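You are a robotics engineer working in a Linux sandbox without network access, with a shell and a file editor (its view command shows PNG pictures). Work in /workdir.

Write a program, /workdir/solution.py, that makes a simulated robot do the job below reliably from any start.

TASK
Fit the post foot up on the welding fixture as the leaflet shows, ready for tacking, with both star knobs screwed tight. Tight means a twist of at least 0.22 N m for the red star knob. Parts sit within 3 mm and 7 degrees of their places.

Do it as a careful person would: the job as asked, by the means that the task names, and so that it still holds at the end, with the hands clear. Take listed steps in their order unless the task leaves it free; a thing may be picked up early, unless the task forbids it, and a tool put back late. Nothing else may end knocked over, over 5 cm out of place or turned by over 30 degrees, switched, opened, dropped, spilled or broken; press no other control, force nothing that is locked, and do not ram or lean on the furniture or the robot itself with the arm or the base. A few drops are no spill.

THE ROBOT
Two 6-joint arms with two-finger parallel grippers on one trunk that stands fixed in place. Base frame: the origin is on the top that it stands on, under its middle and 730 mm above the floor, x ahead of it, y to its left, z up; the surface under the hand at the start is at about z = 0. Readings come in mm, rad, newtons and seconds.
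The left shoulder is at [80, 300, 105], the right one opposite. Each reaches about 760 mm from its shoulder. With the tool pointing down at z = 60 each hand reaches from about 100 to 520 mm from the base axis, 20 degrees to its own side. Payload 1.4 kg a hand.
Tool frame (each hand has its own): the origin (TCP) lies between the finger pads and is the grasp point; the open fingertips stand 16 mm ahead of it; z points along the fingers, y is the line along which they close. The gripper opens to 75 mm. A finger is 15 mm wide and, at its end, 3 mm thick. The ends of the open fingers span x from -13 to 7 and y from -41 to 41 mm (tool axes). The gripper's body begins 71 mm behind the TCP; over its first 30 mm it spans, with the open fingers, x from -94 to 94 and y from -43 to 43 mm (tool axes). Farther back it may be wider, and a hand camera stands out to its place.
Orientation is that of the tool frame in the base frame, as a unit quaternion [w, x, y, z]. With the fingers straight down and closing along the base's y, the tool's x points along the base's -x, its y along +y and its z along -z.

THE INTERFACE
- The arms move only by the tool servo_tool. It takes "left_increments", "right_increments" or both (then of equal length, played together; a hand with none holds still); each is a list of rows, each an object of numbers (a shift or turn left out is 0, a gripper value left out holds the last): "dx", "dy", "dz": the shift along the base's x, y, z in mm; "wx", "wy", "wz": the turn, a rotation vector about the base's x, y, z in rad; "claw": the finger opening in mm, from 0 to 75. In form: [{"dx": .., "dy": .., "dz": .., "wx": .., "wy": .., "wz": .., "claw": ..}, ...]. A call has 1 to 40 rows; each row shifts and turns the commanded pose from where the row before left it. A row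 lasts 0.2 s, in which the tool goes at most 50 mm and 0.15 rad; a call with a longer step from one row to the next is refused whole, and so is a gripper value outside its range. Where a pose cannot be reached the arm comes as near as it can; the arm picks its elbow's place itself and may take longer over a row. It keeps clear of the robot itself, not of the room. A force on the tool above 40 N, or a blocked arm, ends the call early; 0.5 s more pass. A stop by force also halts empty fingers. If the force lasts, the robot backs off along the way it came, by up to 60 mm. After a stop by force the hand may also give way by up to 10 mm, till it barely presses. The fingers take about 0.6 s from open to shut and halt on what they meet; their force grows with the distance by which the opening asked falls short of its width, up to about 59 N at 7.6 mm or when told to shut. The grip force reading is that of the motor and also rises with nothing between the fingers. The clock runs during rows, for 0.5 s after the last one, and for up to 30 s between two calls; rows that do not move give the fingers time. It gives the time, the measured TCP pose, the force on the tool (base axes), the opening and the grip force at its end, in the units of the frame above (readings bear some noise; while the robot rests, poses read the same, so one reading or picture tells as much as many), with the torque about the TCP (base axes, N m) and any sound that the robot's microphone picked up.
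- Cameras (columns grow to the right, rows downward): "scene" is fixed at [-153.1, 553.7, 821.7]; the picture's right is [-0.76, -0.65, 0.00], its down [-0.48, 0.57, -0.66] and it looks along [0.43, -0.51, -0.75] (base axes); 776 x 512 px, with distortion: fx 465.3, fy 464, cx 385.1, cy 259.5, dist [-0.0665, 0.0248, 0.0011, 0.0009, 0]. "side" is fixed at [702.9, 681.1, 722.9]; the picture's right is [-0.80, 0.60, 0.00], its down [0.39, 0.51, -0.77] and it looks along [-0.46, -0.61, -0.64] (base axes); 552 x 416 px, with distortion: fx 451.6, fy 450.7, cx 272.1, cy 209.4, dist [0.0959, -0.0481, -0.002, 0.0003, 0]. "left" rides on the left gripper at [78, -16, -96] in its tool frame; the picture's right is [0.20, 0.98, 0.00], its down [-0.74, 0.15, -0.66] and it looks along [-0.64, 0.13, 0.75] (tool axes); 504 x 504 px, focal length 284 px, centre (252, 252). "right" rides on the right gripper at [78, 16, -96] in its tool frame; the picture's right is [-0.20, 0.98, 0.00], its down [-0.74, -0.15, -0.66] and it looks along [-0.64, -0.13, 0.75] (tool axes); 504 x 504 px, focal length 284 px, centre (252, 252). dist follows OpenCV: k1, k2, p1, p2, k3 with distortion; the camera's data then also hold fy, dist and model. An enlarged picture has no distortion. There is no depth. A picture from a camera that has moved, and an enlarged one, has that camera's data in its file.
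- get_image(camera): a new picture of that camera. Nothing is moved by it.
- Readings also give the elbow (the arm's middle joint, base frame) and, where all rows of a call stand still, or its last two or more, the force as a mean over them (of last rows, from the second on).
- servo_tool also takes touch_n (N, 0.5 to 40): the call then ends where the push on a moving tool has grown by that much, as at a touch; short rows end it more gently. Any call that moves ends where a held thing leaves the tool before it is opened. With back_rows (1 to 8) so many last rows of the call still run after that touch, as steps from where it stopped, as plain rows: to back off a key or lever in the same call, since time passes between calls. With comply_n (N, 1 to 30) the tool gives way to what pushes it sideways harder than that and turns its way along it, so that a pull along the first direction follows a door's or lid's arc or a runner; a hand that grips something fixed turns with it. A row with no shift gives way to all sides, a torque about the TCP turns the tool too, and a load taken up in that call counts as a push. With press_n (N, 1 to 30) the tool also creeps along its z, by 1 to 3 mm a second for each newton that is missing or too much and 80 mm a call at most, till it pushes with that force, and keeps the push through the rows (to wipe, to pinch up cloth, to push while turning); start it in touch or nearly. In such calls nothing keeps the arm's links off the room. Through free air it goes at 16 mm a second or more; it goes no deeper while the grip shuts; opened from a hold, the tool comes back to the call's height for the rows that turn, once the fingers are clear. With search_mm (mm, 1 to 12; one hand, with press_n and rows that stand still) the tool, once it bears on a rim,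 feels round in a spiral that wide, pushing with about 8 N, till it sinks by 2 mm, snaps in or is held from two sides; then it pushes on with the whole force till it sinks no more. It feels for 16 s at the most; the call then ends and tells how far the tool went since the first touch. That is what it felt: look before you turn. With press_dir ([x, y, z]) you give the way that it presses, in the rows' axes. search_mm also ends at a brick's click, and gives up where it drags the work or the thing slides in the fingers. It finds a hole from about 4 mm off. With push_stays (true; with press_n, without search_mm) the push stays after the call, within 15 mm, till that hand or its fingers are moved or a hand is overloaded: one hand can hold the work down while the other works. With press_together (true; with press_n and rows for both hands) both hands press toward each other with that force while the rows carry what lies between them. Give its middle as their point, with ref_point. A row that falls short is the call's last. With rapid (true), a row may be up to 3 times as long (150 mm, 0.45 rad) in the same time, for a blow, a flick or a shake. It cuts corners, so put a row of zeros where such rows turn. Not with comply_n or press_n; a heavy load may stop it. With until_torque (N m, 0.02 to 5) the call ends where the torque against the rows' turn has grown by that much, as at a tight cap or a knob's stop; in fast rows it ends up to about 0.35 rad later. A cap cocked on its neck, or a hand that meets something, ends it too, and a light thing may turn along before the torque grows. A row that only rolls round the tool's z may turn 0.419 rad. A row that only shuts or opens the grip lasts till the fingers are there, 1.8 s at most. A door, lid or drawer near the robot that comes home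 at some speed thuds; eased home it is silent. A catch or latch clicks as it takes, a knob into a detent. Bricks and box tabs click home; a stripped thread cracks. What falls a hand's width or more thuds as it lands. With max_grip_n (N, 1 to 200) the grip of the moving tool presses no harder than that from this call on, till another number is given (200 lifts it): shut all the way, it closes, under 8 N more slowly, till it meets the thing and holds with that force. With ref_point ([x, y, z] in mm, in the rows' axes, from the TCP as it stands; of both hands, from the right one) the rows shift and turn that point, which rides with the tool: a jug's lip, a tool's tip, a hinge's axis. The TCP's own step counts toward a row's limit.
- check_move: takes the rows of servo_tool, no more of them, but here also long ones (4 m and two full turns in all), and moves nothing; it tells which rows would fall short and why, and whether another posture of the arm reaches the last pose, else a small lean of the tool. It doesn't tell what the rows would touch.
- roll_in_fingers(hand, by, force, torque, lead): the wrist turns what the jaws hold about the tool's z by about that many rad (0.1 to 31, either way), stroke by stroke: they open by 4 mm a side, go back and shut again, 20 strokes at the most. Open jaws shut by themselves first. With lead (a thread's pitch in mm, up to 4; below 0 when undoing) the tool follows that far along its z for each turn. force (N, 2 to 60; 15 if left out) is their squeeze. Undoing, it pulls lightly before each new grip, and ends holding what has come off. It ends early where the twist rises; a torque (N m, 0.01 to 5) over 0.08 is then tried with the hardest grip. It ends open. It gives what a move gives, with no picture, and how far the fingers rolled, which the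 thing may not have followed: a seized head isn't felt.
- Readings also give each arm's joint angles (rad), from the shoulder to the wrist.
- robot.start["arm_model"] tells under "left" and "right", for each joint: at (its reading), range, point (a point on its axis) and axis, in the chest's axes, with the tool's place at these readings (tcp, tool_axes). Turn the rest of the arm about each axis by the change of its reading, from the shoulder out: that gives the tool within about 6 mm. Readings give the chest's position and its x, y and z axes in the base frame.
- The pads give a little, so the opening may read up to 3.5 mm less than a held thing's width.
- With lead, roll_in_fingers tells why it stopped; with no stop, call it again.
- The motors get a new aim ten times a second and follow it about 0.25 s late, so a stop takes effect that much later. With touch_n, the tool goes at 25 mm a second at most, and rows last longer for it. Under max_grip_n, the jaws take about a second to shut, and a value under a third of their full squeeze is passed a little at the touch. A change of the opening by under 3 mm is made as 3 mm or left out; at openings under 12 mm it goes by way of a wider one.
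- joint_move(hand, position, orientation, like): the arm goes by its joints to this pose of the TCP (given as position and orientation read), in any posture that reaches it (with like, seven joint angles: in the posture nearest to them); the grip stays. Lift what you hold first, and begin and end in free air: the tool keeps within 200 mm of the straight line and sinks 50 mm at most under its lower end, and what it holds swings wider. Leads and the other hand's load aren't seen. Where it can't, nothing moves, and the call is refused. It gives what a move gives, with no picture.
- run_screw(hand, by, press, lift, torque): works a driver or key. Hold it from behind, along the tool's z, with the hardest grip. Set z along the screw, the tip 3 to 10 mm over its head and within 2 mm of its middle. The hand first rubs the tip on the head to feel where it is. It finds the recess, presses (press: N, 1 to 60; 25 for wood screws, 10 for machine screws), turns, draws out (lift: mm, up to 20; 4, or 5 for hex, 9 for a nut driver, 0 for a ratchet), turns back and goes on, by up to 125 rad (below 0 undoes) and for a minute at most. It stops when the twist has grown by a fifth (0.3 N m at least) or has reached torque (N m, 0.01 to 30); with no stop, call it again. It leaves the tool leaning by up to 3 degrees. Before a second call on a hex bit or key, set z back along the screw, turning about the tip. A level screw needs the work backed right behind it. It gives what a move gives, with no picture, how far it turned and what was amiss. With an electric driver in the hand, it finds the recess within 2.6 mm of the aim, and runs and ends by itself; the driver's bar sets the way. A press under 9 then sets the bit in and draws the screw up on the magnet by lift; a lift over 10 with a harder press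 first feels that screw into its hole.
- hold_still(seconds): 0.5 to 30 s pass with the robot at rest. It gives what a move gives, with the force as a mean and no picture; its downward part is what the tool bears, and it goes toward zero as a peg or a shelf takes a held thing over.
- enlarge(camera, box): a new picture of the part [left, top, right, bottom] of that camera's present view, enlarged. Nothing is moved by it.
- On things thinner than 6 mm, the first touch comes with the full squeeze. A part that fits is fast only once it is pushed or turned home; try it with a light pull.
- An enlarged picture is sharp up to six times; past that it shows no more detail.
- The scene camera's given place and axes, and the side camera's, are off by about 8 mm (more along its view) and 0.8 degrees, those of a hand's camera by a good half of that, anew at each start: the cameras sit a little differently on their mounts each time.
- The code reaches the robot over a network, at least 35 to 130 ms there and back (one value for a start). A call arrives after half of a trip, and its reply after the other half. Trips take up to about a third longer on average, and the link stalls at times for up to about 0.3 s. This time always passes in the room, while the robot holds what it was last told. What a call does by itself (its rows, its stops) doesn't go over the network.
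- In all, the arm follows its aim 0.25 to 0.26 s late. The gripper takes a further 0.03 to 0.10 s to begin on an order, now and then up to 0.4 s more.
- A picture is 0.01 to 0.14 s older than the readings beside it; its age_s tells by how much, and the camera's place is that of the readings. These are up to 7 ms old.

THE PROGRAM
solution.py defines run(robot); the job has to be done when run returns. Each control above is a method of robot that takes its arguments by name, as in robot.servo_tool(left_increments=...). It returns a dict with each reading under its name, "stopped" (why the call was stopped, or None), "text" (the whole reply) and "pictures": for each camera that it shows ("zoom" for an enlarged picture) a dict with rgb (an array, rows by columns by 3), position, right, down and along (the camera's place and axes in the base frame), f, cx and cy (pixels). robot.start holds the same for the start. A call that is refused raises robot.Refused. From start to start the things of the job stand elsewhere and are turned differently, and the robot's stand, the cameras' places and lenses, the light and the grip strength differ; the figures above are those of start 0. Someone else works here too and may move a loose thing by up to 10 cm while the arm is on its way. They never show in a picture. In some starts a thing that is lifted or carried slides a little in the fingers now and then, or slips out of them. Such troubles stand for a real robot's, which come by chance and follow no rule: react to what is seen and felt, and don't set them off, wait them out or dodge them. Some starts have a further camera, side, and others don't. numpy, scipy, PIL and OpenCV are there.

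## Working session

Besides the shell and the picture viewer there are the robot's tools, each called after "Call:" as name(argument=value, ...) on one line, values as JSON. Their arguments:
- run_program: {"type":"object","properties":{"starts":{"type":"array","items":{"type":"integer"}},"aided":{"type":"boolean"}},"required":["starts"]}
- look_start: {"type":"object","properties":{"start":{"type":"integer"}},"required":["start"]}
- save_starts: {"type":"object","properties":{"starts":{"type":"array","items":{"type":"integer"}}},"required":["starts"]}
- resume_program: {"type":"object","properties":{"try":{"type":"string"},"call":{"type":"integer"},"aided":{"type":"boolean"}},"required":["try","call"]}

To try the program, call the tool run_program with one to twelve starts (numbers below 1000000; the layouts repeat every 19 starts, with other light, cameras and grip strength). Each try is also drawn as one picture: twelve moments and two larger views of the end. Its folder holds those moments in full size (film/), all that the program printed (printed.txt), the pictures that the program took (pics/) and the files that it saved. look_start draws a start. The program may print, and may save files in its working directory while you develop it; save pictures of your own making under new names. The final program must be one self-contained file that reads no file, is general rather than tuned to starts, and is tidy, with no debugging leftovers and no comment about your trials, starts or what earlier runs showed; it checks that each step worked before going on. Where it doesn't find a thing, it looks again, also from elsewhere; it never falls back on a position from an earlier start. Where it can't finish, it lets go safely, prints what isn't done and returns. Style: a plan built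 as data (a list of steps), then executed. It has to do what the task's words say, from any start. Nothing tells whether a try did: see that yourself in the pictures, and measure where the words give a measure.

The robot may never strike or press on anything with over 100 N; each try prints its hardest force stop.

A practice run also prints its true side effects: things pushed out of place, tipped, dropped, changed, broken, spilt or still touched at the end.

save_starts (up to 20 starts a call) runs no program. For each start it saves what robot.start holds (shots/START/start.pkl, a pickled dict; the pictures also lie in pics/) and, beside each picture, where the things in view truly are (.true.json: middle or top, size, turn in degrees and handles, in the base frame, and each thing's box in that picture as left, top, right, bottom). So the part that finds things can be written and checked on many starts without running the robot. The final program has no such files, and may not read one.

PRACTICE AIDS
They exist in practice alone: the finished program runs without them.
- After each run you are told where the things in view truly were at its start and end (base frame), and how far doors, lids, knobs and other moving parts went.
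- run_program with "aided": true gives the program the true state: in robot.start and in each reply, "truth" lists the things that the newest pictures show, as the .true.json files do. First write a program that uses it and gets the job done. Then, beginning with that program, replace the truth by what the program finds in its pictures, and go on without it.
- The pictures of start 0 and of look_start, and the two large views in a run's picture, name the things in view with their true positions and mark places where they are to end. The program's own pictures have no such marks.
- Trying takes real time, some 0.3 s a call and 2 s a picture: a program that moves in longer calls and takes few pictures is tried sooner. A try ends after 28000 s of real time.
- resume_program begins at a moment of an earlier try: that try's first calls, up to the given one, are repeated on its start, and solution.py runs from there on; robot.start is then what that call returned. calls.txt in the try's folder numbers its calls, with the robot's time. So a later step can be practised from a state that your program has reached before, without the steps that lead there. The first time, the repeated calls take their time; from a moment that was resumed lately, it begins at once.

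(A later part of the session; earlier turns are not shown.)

```bash
cd /workdir && cat src/e_vision.py src/f_world.py
```

```text
# ---------------------------------------------------------------- pictures and model fitting

def sample(image, uv):
    """The image's values at pixel places of any shape."""
    flat = uv.reshape(-1, 2).astype(np.float32)
    count = len(flat)
    grid = np.zeros((count // 1024 + 1, 1024, 2), np.float32)
    grid.reshape(-1, 2)[:count] = flat
    values = cv2.remap(image, grid, None, cv2.INTER_LINEAR, borderMode=cv2.BORDER_CONSTANT, borderValue=0)
    return values.reshape(-1, *image.shape[2:])[:count].reshape(uv.shape[:-1] + image.shape[2:])


class View:
    """One picture with its lens, the camera's pose T, and the things in the way as (shape, pose, margin)."""

    def __init__(self, picture):
        self.rgb, self.f = np.ascontiguousarray(picture["rgb"], np.uint8), float(picture["f"])
        self.centre = np.array([picture["cx"], picture["cy"]], float) - .5
        if "dist" in picture:
            lens = np.array([[self.f, 0, self.centre[0]], [0, picture.get("fy", self.f), self.centre[1]], [0, 0, 1]])
            even = np.array([[self.f, 0, self.centre[0]], [0, self.f, self.centre[1]], [0, 0, 1]])
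            self.rgb = cv2.undistort(self.rgb, lens, np.array(picture["dist"], float), None, even)
        axes = np.array([picture["right"], picture["down"], picture["along"]], float).T
        self.told = pose(picture["position"], orthonormal(axes))
        self.T, self.size, self.blockers, self.cache = self.told, np.array(self.rgb.shape[1::-1]), [], {}

    @property
    def eye(self):
        return self.T[:3, 3]

    def pixels(self, points):
        local = self.T[:3, :3].T @ (points.reshape(-1, 3) - self.eye).T
        uv = local[:2] * (self.f / np.maximum(local[2], 1e-3)) + self.centre[:, None]
        return uv.T.reshape(points.shape[:-1] + (2,))

    def rays(self, uv):
        flat = (np.asarray(uv, float) - self.centre) / self.f
        return unit(np.concatenate([flat, np.ones_like(flat[..., :1])], -1) @ self.T[:3, :3].T)

    def on_level(self, uv, z):
        rays = self.rays(uv)
        return self.eye + rays * (z - self.eye[2]) / np.minimum(rays[..., 2:], -1e-3)

    def scale(self, point):
        """Pixels to the millimetre at this point."""
        return self.f / max((point - self.eye) @ self.T[:3, 2], 1.)

    def covers(self, points, border=3):
        uv = self.pixels(points)
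        return ((uv > border) & (uv < self.size - 1 - border)).all(-1)

    def sees(self, points, blockers=None):
        seen = self.covers(points)
        blockers = self.blockers if blockers is None else blockers
        if seen.any() and blockers:
            ray = points[seen].mean(0) - self.eye
            size = np.linalg.norm(points[seen] - self.eye - ray, axis=1).max()
            middles = np.array([T[:3, :3] @ shape.middle + T[:3, 3] for shape, T, _ in blockers]) - self.eye
            t = np.clip(middles @ ray / (ray @ ray), 0, 1)
            clear = np.linalg.norm(middles - t[:, None] * ray, axis=1) - 1.3 * size * t - 3
            for (shape, T, margin), clearance in zip(blockers, clear):
                if clearance < shape.radius + margin and seen.any():
                    back = inv(T)
                    seen[seen] = ~shape.hides(apply(back, points[seen]), apply(back, self.eye), margin)
        return seen

    def slopes(self):
        """Gradients of brightness and two colour differences, in units of the least that counts as an edge."""
        if "slopes" not in self.cache:
            tone = cv2.LUT(self.rgb, (255 * ((np.arange(256) + 6) / 261) ** .7).astype(np.float32))
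            mix = np.array([[.33, .34, .33], [.45, -.45, 0], [.25, .25, -.5]], np.float32)
            tone = cv2.GaussianBlur(cv2.transform(tone, mix), (0, 0), .9)
            gx, gy = cv2.Sobel(tone, -1, 1, 0, scale=.125), cv2.Sobel(tone, -1, 0, 1, scale=.125)
            floor = max(.9, 3.2 * float(np.percentile(np.linalg.norm(gx[::3, ::3], axis=2), 40)))
            self.cache["slopes"] = gx / floor, gy / floor
        return self.cache["slopes"]

    def coloured(self, colour):
        """Which pixels have this colour."""
        if colour not in self.cache:
            logs = np.log(cv2.blur(self.rgb, (3, 3)).astype(np.float32) + 4)
            tint = logs[..., ::2] - logs[..., 1:2]
            tint -= np.median(tint[::5, ::5], axis=(0, 1)).clip(-.2, .2)
            along = tint @ unit(colour).astype(np.float32)
            self.cache[colour] = (along > .42 * norm(colour)) & (along > .92 * np.linalg.norm(tint, axis=2))
        return self.cache[colour]

    def hidden(self, blockers):
        """Which pixels look at the table through one of the blockers."""
        grid = np.dstack(np.meshgrid(*(np.linspace(4, size - 5, 100) for size in self.size))).reshape(-1, 2)
        coarse = ~self.sees(self.on_level(grid, 0.), blockers).reshape(100, 100)
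        return cv2.dilate(cv2.resize(coarse.astype(np.uint8), tuple(self.size.tolist())), np.ones((5, 5))) > 0

    def grain(self, blur):
        """Each pixel's edge direction as a doubled angle, about 1 long on a clear edge, smeared by blur."""
        key = ("grain", round(2 * math.log2(max(blur, .7))))
        if key not in self.cache:
            gx, gy = self.slopes()
            xx, yy, xy = dot(gx, gx), dot(gy, gy), dot(gx, gy)
            energy = xx + yy
            around = cv2.GaussianBlur(energy, (0, 0), 2)
            field = np.dstack([xx - yy, 2 * xy]) / (.5 * energy + .7 * around + 1.2)[..., None]
            sigma = 2 ** (key[1] / 2)
            self.cache[key] = cv2.GaussianBlur(field, (0, 0), sigma) * math.hypot(1, sigma / 1.6)
        return self.cache[key]

    def peaks(self, uv, normals, reach):
        """Edges across each normal within reach pixels: their offsets, and weights from 0 to 1."""
        steps = np.arange(-math.ceil(reach) - 1, math.ceil(reach) + 1.5)
        places = uv[:, None] + normals[:, None] * steps[:, None]
        gx, gy = (sample(g, places) for g in self.slopes())
        nx, ny = normals[:, 0, None, None], normals[:, 1, None, None]
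        across, along = np.linalg.norm(gx * nx + gy * ny, axis=2), np.linalg.norm(gx * ny - gy * nx, axis=2)
        before, here, after = across[:, :-2], across[:, 1:-1], across[:, 2:]
        strength = np.maximum(here - 1.3 * along[:, 1:-1], 0) * (here >= before) * (here > after)
        offsets = steps[1:-1] + np.clip(.5 * (before - after) / np.minimum(before - 2 * here + after, -1e-6), -.5, .5)
        return offsets, strength ** 2 / (strength ** 2 + 1.) * (strength > .35)


class Outline:
    """The edges of a group of shapes that one view shows, in the frame of the pose T that carries the group."""

    def __init__(self, view, group, T, most=700):
        self.view, rows = view, []
        for shape, place in group:
            whole = T @ place
            edges = shape.edges(apply(inv(whole), view.eye))
            edges = edges[view.covers(apply(whole, edges[:, :3]))]
            R = place[:3, :3].T
            rows.append(np.c_[apply(place, edges[:, :3]), edges[:, 3:6] @ R, edges[:, 6:9] @ R, edges[:, 9]])
        rows = np.concatenate(rows)
        stride = len(rows) // (2 * most) + 1
        rows = rows[::stride]
        own = [(shape, T @ place, 0.) for shape, place in group]
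        rows = rows[view.sees(apply(T, rows[:, :3] + .35 * rows[:, 6:9]), own + view.blockers)]
        self.points, self.steps, self.outward, self.outer = rows[:, :3], rows[:, 3:6], rows[:, 6:9], rows[:, 9] > 0
        self.stride = stride

    def project(self, T):
        """Pixel places, normals and lengths of the edge points."""
        uv = self.view.pixels(apply(T, self.points))
        along = (self.view.pixels(apply(T, self.points + .1 * self.steps)) - uv) * 10
        length = np.linalg.norm(along, axis=1) + 1e-9
        return uv, np.c_[along[:, 1], -along[:, 0]] / length[:, None], np.minimum(length * self.stride, 15)

    def jacobian(self, T, normals):
        """How far each point moves along its normal for a nudge of T."""
        view, points = self.view, apply(T, self.points)
        local = (points - view.eye) @ view.T[:3, :3]
        push = np.c_[normals, -dot(normals, local[:, :2]) / local[:, 2]] * view.f / local[:, 2:] @ view.T[:3, :3].T
        return np.c_[push, cross(points - T[:3, 3], push)]

    def scores(self, T, nudges, blur):
        """How well the edges lie on the picture's for each of many nudges of T."""
        if not len(self.points):
            return np.zeros(len(nudges))
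        uv, normals, length = self.project(T)
        pick = slice(None, None, len(uv) // 160 + 1)
        arms = self.points[pick] @ T[:3, :3].T
        spins = (nudges[:, 3:] @ SPIN.reshape(3, 9)).reshape(-1, 3, 3)
        moved = arms @ (np.eye(3) - spins + spins @ spins / 2) + (T[:3, 3] + nudges[:, None, :3])
        field = sample(self.view.grain(blur), self.view.pixels(moved))
        nx, ny = normals[pick].T
        agreement = np.clip(field[..., 0] * (nx * nx - ny * ny) + field[..., 1] * 2 * nx * ny, -.3, 1)
        weight = length[pick] * np.where(self.outer[pick], 1, .7)
        return agreement @ weight / weight.sum()


class Fit:
    """A fitted pose T, the share of its edges found, their length in pixels, and the information on the pose."""

    def __init__(self, T, share=0., length=0., information=np.zeros((6, 6))):
        self.T, self.share, self.length, self.information, self.merit = T, share, length, information, share


def spread(shift_mm, turn_degrees, R=np.eye(3)):
    """The covariance of a nudge, from its deviations along and about the axes R."""
    deviations = np.r_[np.ones(3) * shift_mm, np.ones(3) * turn_degrees * DEG]
    axes = np.kron(np.eye(2), R)
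    return axes @ np.diag(deviations ** 2) @ axes.T


def refine(views, group, T, expected, covariance, reaches=(5, 3)):
    """Pull the pose T of a group of shapes onto the views' edges, held toward the expected pose."""
    prior, fit = np.linalg.inv(covariance), Fit(T)
    for round_, reach in enumerate(reaches):
        last = round_ == len(reaches) - 1
        found = []
        for view in views:
            outline = Outline(view, group, T)
            if len(outline.points):
                uv, normals, length = outline.project(T)
                found.append((outline.jacobian(T, normals), length, *view.peaks(uv, normals, reach),
                              np.where(outline.outer, 1, .6)))
        if not found:
            return Fit(T)
        J, length, offsets, weights, worth = (np.concatenate(x) for x in zip(*found))
        d, pull = np.zeros(6), gap(T, expected)
        for width in np.geomspace(reach / 2, .7 if last else reach / 4, 6):
            miss = offsets - (J @ d)[:, None]
            likely = weights * np.exp(-.5 * (miss / width) ** 2)
            weight = likely.sum(1) / (likely.sum(1) + .25) * length / 30 / max(.45, width / 2) ** 2
            mean = (likely * miss).sum(1) / (likely.sum(1) + 1e-9)
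            information = J.T @ (J * weight[:, None])
            d = d + np.linalg.solve(information + prior, J.T @ (weight * mean) + prior @ (pull - d))
        T = nudge(T, d)
        hit = (weights * np.exp(-.5 * ((offsets - (J @ d)[:, None]) / 1.2) ** 2)).max(1)
        fit = Fit(T, float(hit @ (length * worth) / (length @ worth)), float(hit @ length), information)
    return fit


def surprise(T, expected, covariance):
    """The squared number of deviations by which T is off the expected pose."""
    d = gap(expected, T)
    return float(d @ np.linalg.solve(covariance, d))


NOISE = np.clip(np.random.default_rng(1).normal(size=(1500, 6)), -2.5, 2.5)


def locate(views, group, expected, covariance, tries=3):
    """Search round the expected pose as far as the covariance allows, then refine; the best fit."""
    outlines = [o for o in (Outline(view, group, expected) for view in views) if len(o.points) > 5]
    if not outlines:
        return Fit(expected)
    root = np.linalg.cholesky(covariance)
    motion = np.concatenate([o.jacobian(expected, o.project(expected)[1]) for o in outlines]) @ root
    _, sizes, modes = np.linalg.svd(motion / math.sqrt(len(motion)), full_matrices=False)
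    seeds = [np.zeros(6)]
    if sizes[0] > 1.2:
        blur = max(1., np.prod(np.maximum(sizes[:3], 1)) ** (1 / 3) / 3.2)
        cloud = NOISE * 1.15 * np.where(sizes > .6 * blur, 1, 0)
        score = sum(o.scores(expected, cloud @ modes @ root.T, blur) for o in outlines) / len(outlines)
        score = score - .004 * dot(cloud, cloud)
        seeds = []
        for _ in range(tries):
            best = cloud[np.argmax(score)]
            score = np.where(np.linalg.norm((cloud - best) * sizes, axis=1) < 1.6 * blur, -9, score)
            width = blur
            while width > 1.5:
                near = best + NOISE[:300] * np.minimum(width / np.maximum(sizes, 1e-6), .7) * .8
                width /= 2
                rating = sum(o.scores(expected, near @ modes @ root.T, width) for o in outlines) / len(outlines)
                best = near[np.argmax(rating - .004 * dot(near, near))]
            seeds.append(best @ modes @ root.T)
    fits = [refine(views, group, nudge(expected, seed), expected, covariance) for seed in seeds]
    return max(fits, key=lambda fit: fit.share - .004 * surprise(fit.T, expected, covariance))


# ---------------------------------------------------------------- what is known of the table

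class Trouble(Exception):
    """Something did not go as meant; the step has to be looked at and tried anew."""


class Thing:
    """A part or a piece of furniture at the pose T."""

    def __init__(self, shape, T, kind=None, name=None):
        self.shape, self.T, self.kind, self.name = shape, T, kind, name or kind.name
        self.holder, self.step, self.depth = None, None, 0.

    @property
    def middle(self):
        return apply(self.T, self.shape.middle)


class Relief:
    """A height map of things, grown by each of the margins, to test many points at once."""

    CORNER, CELL, SIZE, MARGINS = np.array([-150., -825.]), 1.5, (620, 1130), (1.5, 4.5, 9.)

    def __init__(self, things):
        heights = np.full(self.SIZE, -99, np.float32)
        slabs = [apply(thing.T, piece) for thing in things for piece in thing.shape.pieces]
        for slab in sorted(slabs, key=lambda corners: corners[:, 2].max()):
            outline = cv2.convexHull(((slab[:, :2] - self.CORNER) / self.CELL * 16).astype(np.int32)[:, ::-1].copy())
            cv2.fillConvexPoly(heights, outline, float(slab[:, 2].max()), shift=4)
        self.bare, self.maps = np.maximum(heights, 0), []
        for margin in self.MARGINS:
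            disc = cv2.getStructuringElement(cv2.MORPH_ELLIPSE, (2 * round(margin / self.CELL) + 1,) * 2)
            self.maps.append(cv2.dilate(self.bare, disc) + margin * .6)
        self.wide = cv2.dilate(cv2.dilate(self.maps[-1], np.ones((35, 35))), cv2.getStructuringElement(cv2.MORPH_CROSS, (3, 3)), iterations=11)

    def cells(self, points):
        cells = np.clip((points[..., :2] - self.CORNER) / self.CELL + .5, 0, np.array(self.SIZE) - 1).astype(np.int32)
        return cells[..., 0] * self.SIZE[1] + cells[..., 1]

    def room(self, points):
        """For each point, how many of the margins it keeps."""
        index = self.cells(points)
        return sum((points[..., 2] > heights.ravel()[index]).astype(np.int8) for heights in self.maps)

    def height(self, points):
        return self.maps[-1].ravel()[self.cells(points)]

    def ground(self, points):
        return self.bare.ravel()[self.cells(points)]

    def clears_link(self, points):
        """Whether an arm's link can have its middle at these points."""
        return points[..., 2] > self.wide.ravel()[self.cells(points)] + 35


class World:
    def __init__(self):
        self.things, self.cell, self.kept = [], [], (None, None)
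        self.unseen = 85.
        self.add(mast_shape(), SAME, name="mast")
        for hand in SIDE:
            self.add(Shape().prism(rectangle(76, 204), 0, 8).finish(), pose(shoulder(hand)), name="arm's foot")

    def add(self, shape, T, kind=None, name=None):
        self.things.append(Thing(shape, T, kind, name))
        return self.things[-1]

    @property
    def fixture(self):
        return self.cell[0].T

    def set_fixture(self, T):
        """The furniture and the walls keep their places round the fixture."""
        self.cell = self.cell or [self.add(shape, T, name=name) for shape, name in (
            (FIXTURE, "fixture"), (FURNITURE, "furniture"), (walls_shape(), "walls"))]
        for thing in self.cell:
            thing.T = T

    def standing(self, without=None):
        return [thing for thing in self.things if thing.holder is None and thing is not without]

    def relief(self, without=None):
        things = self.standing(without)
        key = b"".join(thing.T.tobytes() for thing in things)
        if self.kept[0] != key:
            self.kept = key, Relief(things)
        return self.kept[1]

    def blockers(self, without=(), margin=0.):
        return [(thing.shape, thing.T, margin) for thing in self.things if thing not in without]

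    def unveil(self, views, *things):
        """Let everything but these things stand in the way of the views."""
        for view in views:
            view.blockers = view.hands + self.blockers(things)
        return views
```

```bash
cd /workdir && cat src/g_arm.py
```

```text
# ---------------------------------------------------------------- the arms

GRIP = 40
FELL_SHORT = "it fell short of its aim"
ROW_KEYS = ("dx", "dy", "dz", "wx", "wy", "wz")
ERROR_SPREAD = np.r_[[6.] * 3, [1.5 * DEG] * 3, [2 * DEG] * 3, [3 * DEG, 5 * DEG], [4.] * 3, [.4 * DEG] * 3]


@functools.lru_cache(None)
def hand_points(hand, opening):
    """Points all over the hand, and how many margins each has to keep."""
    fingers = fingers_shape(opening, 5.)
    tips = fingers.corners[fingers.corners[:, 2] > 0]
    camera = apply(MOUNTS[hand], list(itertools.product((-13, 13), (-13, 13), (-24, 1))))
    bracket = np.linspace((4, 0, -108), apply(MOUNTS[hand], (0, 0, -18)), 5)
    belly = list(itertools.product((-76, -56, -36, -16), (-24, 0, 24), (-66,)))
    points = np.r_[tips, fingers.samples[:, :3], body_shape(opening).samples[:, :3], belly, camera, bracket]
    points = points[(points[:, 2] > -125) | (points[:, 2] < -190)]
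    return points, np.where(points[:, 2] < -25, 2, 1)


class Arm:
    """One arm. Angles are those of the motors; poses are true ones, by the errors that calibration has found."""

    def __init__(self, robot, hand, world):
        self.robot, self.hand, self.world, self.other = robot, hand, world, None
        self.load = self.grasp = self.meant = self.width = None
        self.set_errors(np.zeros(len(ERROR_SPREAD)))
        self.note(robot.start)
        self.command = self.reading
        self.rest = self.home = joints(hand, pose(shoulder(hand)) @ turn(EZ, 8 * SIDE[hand]) @ shift(190, 0, 190) @ turn(EY, -20) @ DOWN)

    def set_errors(self, errors):
        """The errors are a nudge of the arm's foot, offsets of five joints, and a nudge of the camera."""
        foot = pose(shoulder(self.hand))
        self.errors, self.base = errors, nudge(foot, errors[:6]) @ inv(foot)
        self.offsets, self.mount = np.r_[0, errors[6:11]], nudge(MOUNTS[self.hand], errors[11:])

    def note(self, reply):
        self.reading = pose(reply[self.hand + "_position"], from_quaternion(reply[self.hand + "_orientation"]))
        self.q, self.opening = joints(self.hand, self.reading), reply[self.hand + "_gripper_width"]
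        self.force, self.twist = np.array(reply[self.hand + "_contact_force"]), reply[self.hand + "_moment"][2]
        if self.load:
            self.load.T = self.tool() @ inv(self.grasp)

    def tool(self, q=None):
        return self.base @ forward(self.hand, (self.q if q is None else q) + self.offsets)

    def solve(self, T):
        return joints(self.hand, inv(self.base) @ T) - self.offsets

    def camera_jacobian(self, q):
        """The camera's pose, and its nudge for each of the errors."""
        T, points, axes = chain(self.hand, q + self.offsets)
        T = self.base @ T
        camera = T @ self.mount
        points = np.r_[[apply(self.base, shoulder(self.hand))] * 3, apply(self.base, points[1:]), [camera[:3, 3]] * 3]
        axes = np.r_[np.eye(3), axes[1:] @ self.base[:3, :3].T, T[:3, :3].T]
        turns = np.c_[cross(axes, camera[:3, 3] - points), axes]
        return camera, np.r_[np.eye(3, 6), turns[:8], np.c_[T[:3, :3].T, np.zeros((3, 3))], turns[8:]].T

    def rods(self, q=None):
        """The foot, upper arm, forearm, wrist and hand."""
        T, p, _ = chain(self.hand, self.q if q is None else q)
        p = apply(self.base, np.concatenate([p[..., :5, :], T[..., None, :3, 3]], -2))
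        return [Rod(p[..., i, :], p[..., i + 1, :], radius) for i, radius in enumerate((44, 44, 48, 40, 75))]

    def blockers(self, margin=2.):
        T, opening = self.tool(), round(self.opening)
        return [(fingers_shape(opening), T, margin), (body_shape(opening), T, margin)] + [
            (rod, SAME, margin) for rod in self.rods()[:3]]

    def room(self, q, opening, relief, extra=None, others=None):
        """For each of a stack of postures, the margins that the hand keeps: 0 is too few, 3 is all.
        The other arm is at home unless its rods are given."""
        points, needed = hand_points(self.hand, round(opening))
        if extra is not None:
            points, needed = np.r_[points, extra], np.r_[needed, np.ones(len(extra), int)]
        placed = apply(self.tool(q).astype(np.float32), points.astype(np.float32))
        kept = relief.room(placed)
        rods = self.rods(q)
        near = np.min([rod.distance(placed[:, ::5]).min(1) for rod in rods[:2] + (others or self.other.rods(self.other.home))], 0)
        links = np.concatenate([np.linspace(rod.a, rod.b, 5, axis=1)[:, 1:] for rod in rods[1:4]], 1)
        return kept.min(1) * (kept >= needed).all(1) * (near > 6) * relief.clears_link(links).all(1)

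    # -------- moving

    def call(self, control, **arguments):
        try:
            reply = getattr(self.robot, control)(**arguments)
        except self.robot.Refused as refusal:
            raise Trouble(f"{control} was refused: {refusal}")
        self.note(reply)
        self.other.note(reply)
        return reply

    def send(self, path, claw=None, **options):
        """Play a row for each posture of the path; why it was stopped, if it was."""
        rows = []
        for target in forward(self.hand, np.array(path)):
            d = gap(self.command, target)
            count = int(max(norm(d[:3]) / 48, norm(d[3:]) / .145) / (3 if options.get("rapid") else 1)) + 1
            step = np.r_[(d[:3] / count).round(1), (d[3:] / count).round(3)]
            for _ in range(count):
                rows.append(dict(zip(ROW_KEYS, step.tolist())))
                self.command = nudge(self.command, step)
        if claw is not None:
            rows[min(len(rows) - 1, 4)]["claw"] = float(np.clip(claw, 0, 75))
        for first in range(0, len(rows), 40):
            reply = self.call("servo_tool", **{self.hand + "_increments": rows[first:first + 40]}, **options)
            stopped = reply["stopped"] or "out of reach" in reply["text"] and FELL_SHORT
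            if stopped or first + 40 >= len(rows) and norm(gap(self.command, self.reading)[:3]) > 40:
                note("SHORT", [l[:60] for l in reply["text"].split("\n") if "row" in l and not stopped])
                self.command = self.reading
                return stopped or FELL_SHORT

    @property
    def aim(self):
        return joints(self.hand, self.command)

    def line(self, start, end, step=12.):
        """Postures along the straight line between two postures, without the first."""
        A = self.tool(start)
        d = gap(A, self.tool(end))
        count = int(max(norm(d[:3]), norm(d[3:]) * 200) / step) + 1
        path = self.solve(np.array([nudge(A, d * (i + 1) / count) for i in range(count)]))
        return list(np.where(slack(path)[:, None] > 0, path, np.linspace(start, end, count + 1)[1:]))

    def friction(self, q):
        """The angles by which friction holds the joints back from their aims."""
        reach = norm(forward(self.hand, q)[:2, 3] - shoulder(self.hand)[:2]) * (1 + .7 * (self.load.kind.mass if self.load else 0))
        return (np.array([5.5, 8, 11, 9, 15, 14.5]) + reach * np.array([0, .036, .022, .014, 0, 0])) / 1000

    def shake(self, q, swings=7):
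        """A dying swing round a posture, from just over the joints' friction to under it."""
        swing = self.friction(q) * [1, 1, -1, 1, 1, 1]
        return [q + swing * size * (-1) ** i for i, size in enumerate(np.linspace(1.25, .55, swings)) for _ in range(2)] + [q]

    def dip(self, high, low):
        """Rise to one posture and sink to a lower one, each joint pushed past its friction; the miss."""
        push = self.friction(high) * np.where(low < high - .004, -1, 1)
        self.follow([high - 1.4 * push] * 3 + list(np.linspace(high, low, 4)[1:] + push))
        return gap(forward(self.hand, low), self.reading)

    def trace(self, tools, **options):
        """Take the hand through poses with each joint's aim ahead by its friction; why it was stopped, if it was."""
        path = self.solve(np.array(tools))
        return self.send((path + .8 * self.friction(path[0]) * np.tanh(np.gradient(path, axis=0) / .002))[1:], **options)

    def roll(self, centre, start, end, pace=7, lead=0., **options):
        """Turn the hand about the z of the pose centre from one angle to another, by pace degrees a row."""
        angles = np.linspace(start, end, int(abs(end - start) / pace) + 3)
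        return self.trace([centre @ shift(z=lead * (angle - start) / 360) @ turn(EZ, angle) for angle in angles], **options)

    def sweep(self, centre, opening, relief, others):
        """The least and the greatest angle to which the hand is free to roll about the z of the pose centre."""
        ends = []
        for side in (-1, 1):
            q = self.solve(centre @ np.array([turn(EZ, side * angle) for angle in range(5, 250, 5)]))
            free = slack(q) > .06
            free[free] = self.room(q[free], opening, relief, others=others) > 0 if free.any() else []
            ends.append(5 * side * int(np.argmin(np.r_[free, False])))
        return ends

    def allow_for(self, miss):
        """Take it that the arm will miss its next aims by as much."""
        self.command = nudge(self.command, miss)

    def glide(self, q, step=12., claw=None, landing=False, free=True):
        """Go straight to a posture."""
        if not slack(q) > -.02:
            raise Trouble("a pose is out of reach")
        self.follow(self.line(self.aim, q, step), claw, landing, free)

    def follow(self, path, claw=None, landing=False, free=True):
        """A landing ends in a dying shake that frees the joints from their friction.
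        What a free hand is then still off is its sag, for which later moves allow."""
        stopped = self.send(path + self.shake(path[-1]) if landing else path, claw)
        if stopped:
            raise Trouble(f"the {self.hand} arm was stopped: {stopped}")
        if landing:
            self.miss = gap(self.command, self.reading)
            self.allow_for(self.miss * free * (1 if norm(self.miss[:3]) > 2.5 else .5))

    def set_claw(self, opening):
        """Work the fingers alone; 0 shuts them on what is between them."""
        self.call("servo_tool", **{self.hand + "_increments": [{"claw": float(min(opening, 75))}, {}]}, max_grip_n=GRIP)

    def settle(self, q, within=1.2, step=12., claw=None):
        for _ in range(4):
            self.glide(q, step, claw, landing=True)
            if norm(self.miss[:3]) < within and norm(self.miss[3:]) < .01 * within:
                return

    def raised(self, q, height):
        """The posture up to that much straight above q; where the reach ends, the shoulder lifts the rest."""
        T = self.tool(q)
        for share in (1, .75, .5, .25, 0):
            above = self.solve(shift(z=height * share) @ T) if share else q.copy()
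            if slack(above) > .02 and above[2] > min(q[2] - .1, .8) or not share:
                above[1] -= height * (1 - share) / max(norm(T[:2, 3] - shoulder(self.hand)[:2]), 150)
                return above

    def route(self, goal, opening):
        """A path up, across and down that clears all known things."""
        relief, start = self.world.relief(), self.aim
        held = apply(inv(self.grasp), self.load.shape.corners) if self.load else None
        points = hand_points(self.hand, round(opening))[0]
        points = points if held is None else np.r_[points, held]
        for up, down in sorted(itertools.product((0, 25, 50, 85, 130, 190), repeat=2), key=sum):
            a, b = self.raised(start, up), self.raised(goal, down)
            dense = np.linspace(a, b, int(np.abs(b - a).max() / .02) + 2)
            placed = apply(self.tool(dense), points)
            travelled = np.linalg.norm(placed[:, 0] - placed[0, 0], axis=1)
            to_go = np.linalg.norm(placed[:, 0] - placed[-1, 0], axis=1)
            needed = np.minimum(np.minimum(travelled, to_go) * .4, 16)
            above = (placed[..., 2] - np.maximum(relief.height(placed), self.world.unseen)).min(1)
            if (above > needed).all() and self.room(dense, opening, relief, held, self.other.rods(self.other.aim)).all():
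                break
        else:
            raise Trouble("no clear path")
        pace = .1 if self.load else .14
        count = int(1.4 * max(np.abs(b - a).max(), np.abs(b - a)[3:].sum() / 1.5) / pace) + 2
        across = [a + (b - a) * (1 - math.cos(math.pi * (i + 1) / count)) / 2 for i in range(count)]
        return (self.line(start, a, 20.) + [a] if up else []) + across + ([b] + self.line(b, goal, 15.) if down else [])

    def travel(self, q, claw=None, landing=False):
        if not slack(q) > -.02:
            raise Trouble("a pose is out of reach")
        for last in (False, True):
            try:
                return self.follow(self.route(q, max(self.opening, claw or 0)), claw, landing)
            except Trouble as trouble:
                if last or FELL_SHORT not in str(trouble):
                    raise

    def rest_at(self, q):
        if np.abs(self.aim - q).max() > .1:
            self.travel(q, claw=None if self.load else 75)

    def stand_by(self):
        """Draw back and watch the fixture."""
        self.rest_at(self.rest)

    def give_way(self, q):
        """Draw back as far as is needed for the other arm to go to the posture q."""
        way = np.linspace(self.other.aim, self.other.raised(q, 60), 12)
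        points = apply(self.other.tool(np.r_[way, [q]]), hand_points(self.other.hand, 75)[0][::5]).reshape(-1, 3)
        if min(rod.distance(points).min() for rod in self.rods(self.rest)) < 45:
            self.rest_at(self.home)
        elif np.abs(self.aim - self.home).max() > .1:
            self.stand_by()

    # -------- looking

    def watch(self, point):
        """From now on, rest with the camera turned to this point."""
        turns = np.array(list(itertools.product((0, 25 * SIDE[self.hand]), [0], [0], range(-30, 11, 10), range(-60, 61, 10), range(-110, 111, 10))))
        q = self.home + turns * DEG
        q, turns = (table[self.room(q, 75, self.world.relief()) == 3] for table in (q, turns))
        sight = unit(apply(np.linalg.inv(self.tool(q) @ self.mount), [point])[:, 0])
        cost = np.linalg.norm(sight - unit([0, -.42, 1]), axis=1) + np.abs(turns) @ [.002, 0, 0, .002, .003, .0005]
        cost += np.maximum(210 - np.linalg.norm(self.tool(q)[:, :2, 3] - point[:2], axis=1), 0) / 120
        self.rest = q[np.argmin(cost + 9 * (slack(q) < .1))]

    def look(self, point=None, span=None):
        """A picture from this hand; given a point, enlarged to show a span of so many millimetres round it."""
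        camera = self.tool() @ self.mount
        local = apply(inv(camera), point) if point is not None else None
        half = 252 if local is None else int(np.clip(142 * span / max(local[2], 1), 45, 252))
        if half > 235:
            reply = self.robot.get_image(camera=self.hand)
        else:
            u, v = np.clip(local[:2] / local[2] * 284 + 252, half, 504 - half).astype(int).tolist()
            reply = self.robot.enlarge(camera=self.hand, box=[u - half, v - half, u + half, v + half])
        view = View(next(iter(reply["pictures"].values())))
        view.arm, view.q, view.opening, view.T = self, self.q, self.opening, camera
        view.other_q, view.other_opening = self.other.q, self.other.opening
        view.hands = view.blockers = self.blockers() + self.other.blockers(3.)
        return view
```

```bash
cd /workdir && cat src/h_survey.py
```

```text
# ---------------------------------------------------------------- calibration and survey

RINGS = np.array([(-30, -30, 0), (30, -30, 0), (30, 30, 0), (-30, 30, 0), (0, -60, 0), (0, 60, 0)], float)
LANDMARKS = [(FIXTURE, SAME), (FURNITURE, SAME)]
CAMERA_NOISE = spread(.45, .14)


def lever(offset):
    """Turns a nudge of one pose into the same motion as a nudge of a pose that far from it."""
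    A = np.eye(6)
    A[:3, 3:] = np.cross(np.eye(3), offset).T
    return A


def resect(view, points, uv, start, covariance):
    """The pose near start that brings the points to those pixels, and its covariance."""
    T, prior = start, np.linalg.inv(covariance)
    for _ in range(4):
        here = view.pixels(apply(T, points)).ravel()
        J = np.array([view.pixels(apply(nudge(T, d), points)).ravel() - here for d in np.eye(6) * 1e-4]).T * 1e4
        H = J.T @ J + prior
        T = nudge(T, np.linalg.solve(H, J.T @ (uv.ravel() - here) + prior @ gap(T, start)))
    return T, np.linalg.inv(H)


def find_rings(view):
    """The fixture as fitted from its white and yellow rings on, if the picture shows them."""
    x, y = np.meshgrid(np.arange(60, 620, 1.5), np.arange(-520, 520, 1.5), indexing="ij")
    grey = cv2.cvtColor(view.rgb, cv2.COLOR_RGB2GRAY).astype(np.float32)
    flat = np.sqrt(sample(grey, view.pixels(np.dstack([x, y, np.full(x.shape, DECK)]))))
    on, off = (np.sort([np.roll(flat, tuple((offset / 1.5).round().astype(int)), (0, 1))
                        for offset in circle(radius, sides=10)], 0) for radius in (6.8, 13))
    ringed = on[1] - np.maximum(flat, off[-2])
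    peaks = np.argwhere((ringed > .5) & (ringed == cv2.dilate(ringed, np.ones((11, 11)))))
    peaks = tuple(peaks[np.argsort(-ringed[tuple(peaks.T)])[:16]].T)
    model, spots, found = RINGS @ [1, 1j, 0], x[peaks] + 1j * y[peaks], []
    for (a, b), (i, j) in itertools.product(itertools.combinations(spots, 2), itertools.permutations(range(4), 2)):
        factor = (b - a) / (model[j] - model[i])
        if abs(abs(factor) - 1) < .22 and factor.real > .5:
            centre = a - factor * model[i]
            misses = np.abs(centre + factor * model[:, None] - spots)
            near = misses.min(1) < 8
            if near.sum() >= 5:
                found.append((np.minimum(misses.min(1), 8).sum(), centre, factor, near, spots[misses.argmin(1)[near]]))
    if not found:
        return Fit(SAME)
    _, centre, factor, near, spots = min(found, key=lambda entry: entry[0])
    uv = view.pixels(np.c_[spots.real, spots.imag, np.full(len(spots), DECK)])
    T = shift(centre.real, centre.imag, DECK) @ turn(EZ, np.angle(factor, deg=True))
    T, covariance = resect(view, RINGS[near], uv, T, spread([40, 40, 25], 3.5))
    rough = locate([view], LANDMARKS[:1], T, 2 * covariance + spread(.7, .2), tries=5)
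    return refine([view], LANDMARKS, rough.T, rough.T, 2 * covariance, (4, 3))


class Calibration:
    """Finds both arms' errors and the fixture's place from pictures of the fixture and of the fingers."""

    def __init__(self, arms, world):
        self.arms, self.world, self.first = arms, world, world.fixture
        self.sightings, self.count = [], len(ERROR_SPREAD)
        self.prior = np.diag(1 / np.r_[ERROR_SPREAD, ERROR_SPREAD, 40, 40, .2] ** 2)
        self.x, self.covariance = np.zeros(len(self.prior)), np.linalg.inv(self.prior)

    def jacobian(self, arm, q):
        """The camera's pose, and its nudge against the fixture for each unknown."""
        camera, own = arm.camera_jacobian(q)
        J, first = np.zeros((6, len(self.x))), self.arms.index(arm) * self.count
        J[:, first:first + self.count] = own
        J[:, -3:] = -lever(camera[:3, 3] - self.world.fixture[:3, 3])[:, [0, 1, 5]]
        return camera, J

    def doubt(self, arm, q):
        J = self.jacobian(arm, q)[1]
        return J @ self.covariance @ J.T + CAMERA_NOISE

    def add(self, view):
        """Learn from this picture, if it shows the fixture or its furniture well."""
        F = self.world.fixture
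        A = lever(F[:3, 3] - view.eye)
        doubt = A @ self.doubt(view.arm, view.q) @ A.T
        fit = find_rings(view) if np.trace(doubt[:2, :2]) > 20 else Fit(F)
        if fit.share < .6 and np.trace(doubt[:2, :2]) < 200:
            fit = locate([view], LANDMARKS, F, 2 * doubt)
        if fit.share < .6 or fit.length < 450:
            return False
        information = A.T @ fit.information @ A
        self.sightings.append((view.arm, view.q, inv(fit.T) @ view.T,
                               np.linalg.solve(np.eye(6) + information @ CAMERA_NOISE, information)))
        self.solve()
        return True

    def solve(self):
        for _ in range(3):
            H, g = self.prior.copy(), -self.prior @ self.x
            for arm, q, camera, information in self.sightings:
                modelled, J = self.jacobian(arm, q)
                miss = gap(modelled, self.world.fixture @ camera)
                weight = 1 if len(self.sightings) < 12 else min(1, 25 / (miss @ information @ miss + 1e-9)) ** .5
                H, g = H + weight * J.T @ information @ J, g + weight * J.T @ information @ miss
            self.covariance = np.linalg.inv(H)
            self.x = self.x + self.covariance @ g
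            self.world.set_fixture(nudge(self.first, np.r_[self.x[-3:-1], 0, 0, 0, self.x[-1]]))
            for i, arm in enumerate(self.arms):
                arm.set_errors(self.x[i * self.count:(i + 1) * self.count])


def lookouts():
    """High postures from which a hand's camera looks down on the table."""
    planar = []
    for radius, tilt in itertools.product((150, 220, 300, 370), (0, 14)):
        column = joints("left", np.array([shift(60 + radius, 300, z) @ turn(EY, -tilt) @ DOWN for z in range(180, 110, -5)]))
        planar += list(column[slack(column) > .1][:1, 1:4])
    wrists = [(0, 0)] + [(side * s, roll * s) for s in (1, -1) for side, roll in ((0, 45), (0, 90), (-25, 80), (-45, 90), (20, 80))]
    return np.array([[yaw * DEG, *bends, side * DEG, roll * DEG] for bends in planar for yaw in range(-105, 106, 15)
                     for side, roll in wrists])


def in_sight(cameras, points, farthest=420):
    """For each camera pose and point, whether the point shows above the fingers, large and not too slantwise."""
    offsets = (points - cameras[:, None, :3, 3]).astype(np.float32)
    local, distance = offsets @ cameras[:, :3, :3].astype(np.float32), np.linalg.norm(offsets, axis=-1)
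    across, down = local[..., 0] / local[..., 2], local[..., 1] / local[..., 2]
    inside = (local[..., 2] > 0) & (np.abs(across) < .8) & (down > -.8) & (down < -.08)
    return inside & (distance < farthest) & (-offsets[..., 2] > .55 * distance)


class Survey:
    """Chooses and takes the pictures that calibrate the arms and show the table."""

    def __init__(self, arms, world):
        self.arms, self.world, self.views, self.calibration = arms, world, [], None
        self.lookouts = lookouts()

    def free_lookouts(self, arm, floor=105):
        """The lookouts at which the hand is clear of all known things and above any loose part."""
        q = self.lookouts
        points = apply(arm.tool(q), hand_points(arm.hand, 75)[0][::3])
        clear = (points[..., 2] > np.maximum(self.world.relief().height(points) + 30, floor)).all(1)
        clear &= (points[..., 1] * SIDE[arm.hand] > -120).all(1)
        return q[clear][arm.room(q[clear], 75, self.world.relief()) == 3]

    def take(self, arm, q, point=None, span=None):
        arm.other.give_way(q)
        arm.travel(q, claw=75, landing=True)
        return arm.look(point, span)

    def find_fixture(self):
        for (yaw, radius), arm in itertools.product(((-42, 190), (-15, 190), (-60, 215), (-35, 250)), self.arms):
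            T = pose(shoulder(arm.hand)) @ turn(EZ, yaw * SIDE[arm.hand]) @ shift(radius, 0, 150) @ DOWN
            view = self.take(arm, arm.solve(T))
            fit = find_rings(view)
            if fit.share > .6:
                self.world.set_fixture(shift(*fit.T[:2, 3], DECK) @ turn(EZ, rotvec(fit.T[:3, :3])[2] / DEG))
                self.calibration = Calibration(self.arms, self.world)
                self.learn(view)
                return
        raise Trouble("the fixture was not found")

    def calibrate(self, arm, count=7):
        """Look at the rings first, then at the landmarks from the postures that teach the most."""
        calibration, F, q = self.calibration, self.world.fixture, self.free_lookouts(arm)
        cameras = arm.tool(q) @ arm.mount
        marks = apply(F, np.r_[FIXTURE.samples[::25, :3], FURNITURE.samples[::25, :3]])
        shown = in_sight(cameras, marks).mean(1)
        slant = unit(cameras[:, :3, 3] - F[:3, 3])[:, 2]
        ringed = in_sight(cameras, apply(F, 1.7 * RINGS), 600).mean(1) + slant
        fresh = np.ones(len(q), bool)
        for _ in range(2 * count):
            learned = sum(sighting[0] is arm for sighting in calibration.sightings)
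            if learned == count:
                return
            merit = np.where(fresh, ringed if learned < 3 else shown, -1)
            choices = np.argsort(-merit)[:(1, 15, 15, 120)[min(learned, 3)]]
            best = max(choices, key=lambda i: np.linalg.slogdet(calibration.doubt(arm, q[i]))[1])
            fresh &= np.abs(q - q[best]).max(1) > .3
            self.learn(self.take(arm, q[best]))
        raise Trouble(f"the {arm.hand} arm could not be calibrated")

    def cover(self, points, times=2, known=()):
        """New pictures, so that with the known ones each point of the table is seen that many times."""
        choices = [(arm, q) for arm in self.arms for q in self.free_lookouts(arm)]
        cameras = np.array([arm.tool(q) @ arm.mount for arm, q in choices])
        shown = in_sight(cameras, points)
        needed = times - sum(in_sight(view.T[None], points)[0].astype(int) for view in known) + np.zeros(len(points), int)
        chosen = []
        while True:
            gains = shown @ np.maximum(needed, 0).astype(np.float32)
            best = int(np.argmax(gains))
            if gains[best] < max(1, len(points) / 70):
                break
            chosen.append(choices[best])
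            needed = needed - shown[best]
            shown[np.linalg.norm(cameras[:, :3, 3] - cameras[best, :3, 3], axis=1) < 60] = False
        chosen.sort(key=lambda choice: (choice[0].hand, choice[1][0] * SIDE[choice[0].hand]))
        return [self.take(arm, q) for arm, q in chosen]

    def learn(self, *views):
        """Keep the pictures, calibrate with them and give all kept ones their new camera poses."""
        for view in views:
            self.views.append(view)
            self.calibration.add(view)
        for view in self.views:
            view.T = view.arm.tool(view.q) @ view.arm.mount

    def table(self, step=25.):
        points, usable = table_grid(self.world, step)
        return points[usable]

    def explore(self):
        """Calibrate the arms and find the fixture, the leaflet and the parts."""
        world = self.world
        self.find_fixture()
        guess = world.add(leaflet_shape(720), world.fixture @ shift(190, -20, -DECK), name="leaflet")
        for arm in self.arms:
            self.calibrate(arm)
        self.learn(*self.cover(self.table(), 2, self.views))
        world.things.remove(guess)
        world.add(LEAFLET, find_leaflet(self.views, world).T, name="leaflet")
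        self.learn(*self.cover(self.table(), 2, self.views))
        missing = find_racked(self.views, world)
        if not find_loose(self.views, world, missing + LOOSE, self.close_ups):
            world.unseen = 60.
        for arm in self.arms:
            arm.watch(apply(world.fixture, (0, 0, 40)))

    def close_ups(self, point, span, count=2):
        """Enlarged pictures of one place from different sides."""
        choices = [(arm, q) for arm in self.arms for q in self.free_lookouts(arm)]
        cameras = np.array([arm.tool(q) @ arm.mount for arm, q in choices])
        around = point + np.c_[circle(span / 3, sides=6), np.zeros(6)]
        sights, views = unit(cameras[:, :3, 3] - point), []
        worth = in_sight(cameras, around, 520).mean(1) ** 2 * (1.2 - np.abs(sights[:, 2] - .85)) ** 2
        for _ in range(count):
            best = int(np.argmax(worth))
            if worth[best] > .1:
                views.append(self.take(*choices[best], point, span))
            worth *= np.clip(np.linalg.norm(sights - sights[best], axis=1) * 1.6, 0, 1)
        return views

    def search(self, kind, near=None):
        """Look for a part round a place, then farther and farther from it."""
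        points, views = self.table(), []
        for radius in (999, 999) if near is None else (130, 260, 999):
            area = points if near is None else points[np.linalg.norm((points - near)[:, :2], axis=1) < radius]
            views += self.cover(area, 2 if near is not None or not views else 4, views)
            if not find_loose(views, self.world, [kind], self.close_ups, near):
                return self.world.things[-1]
        raise Trouble(f"no {kind.name} was found")
```

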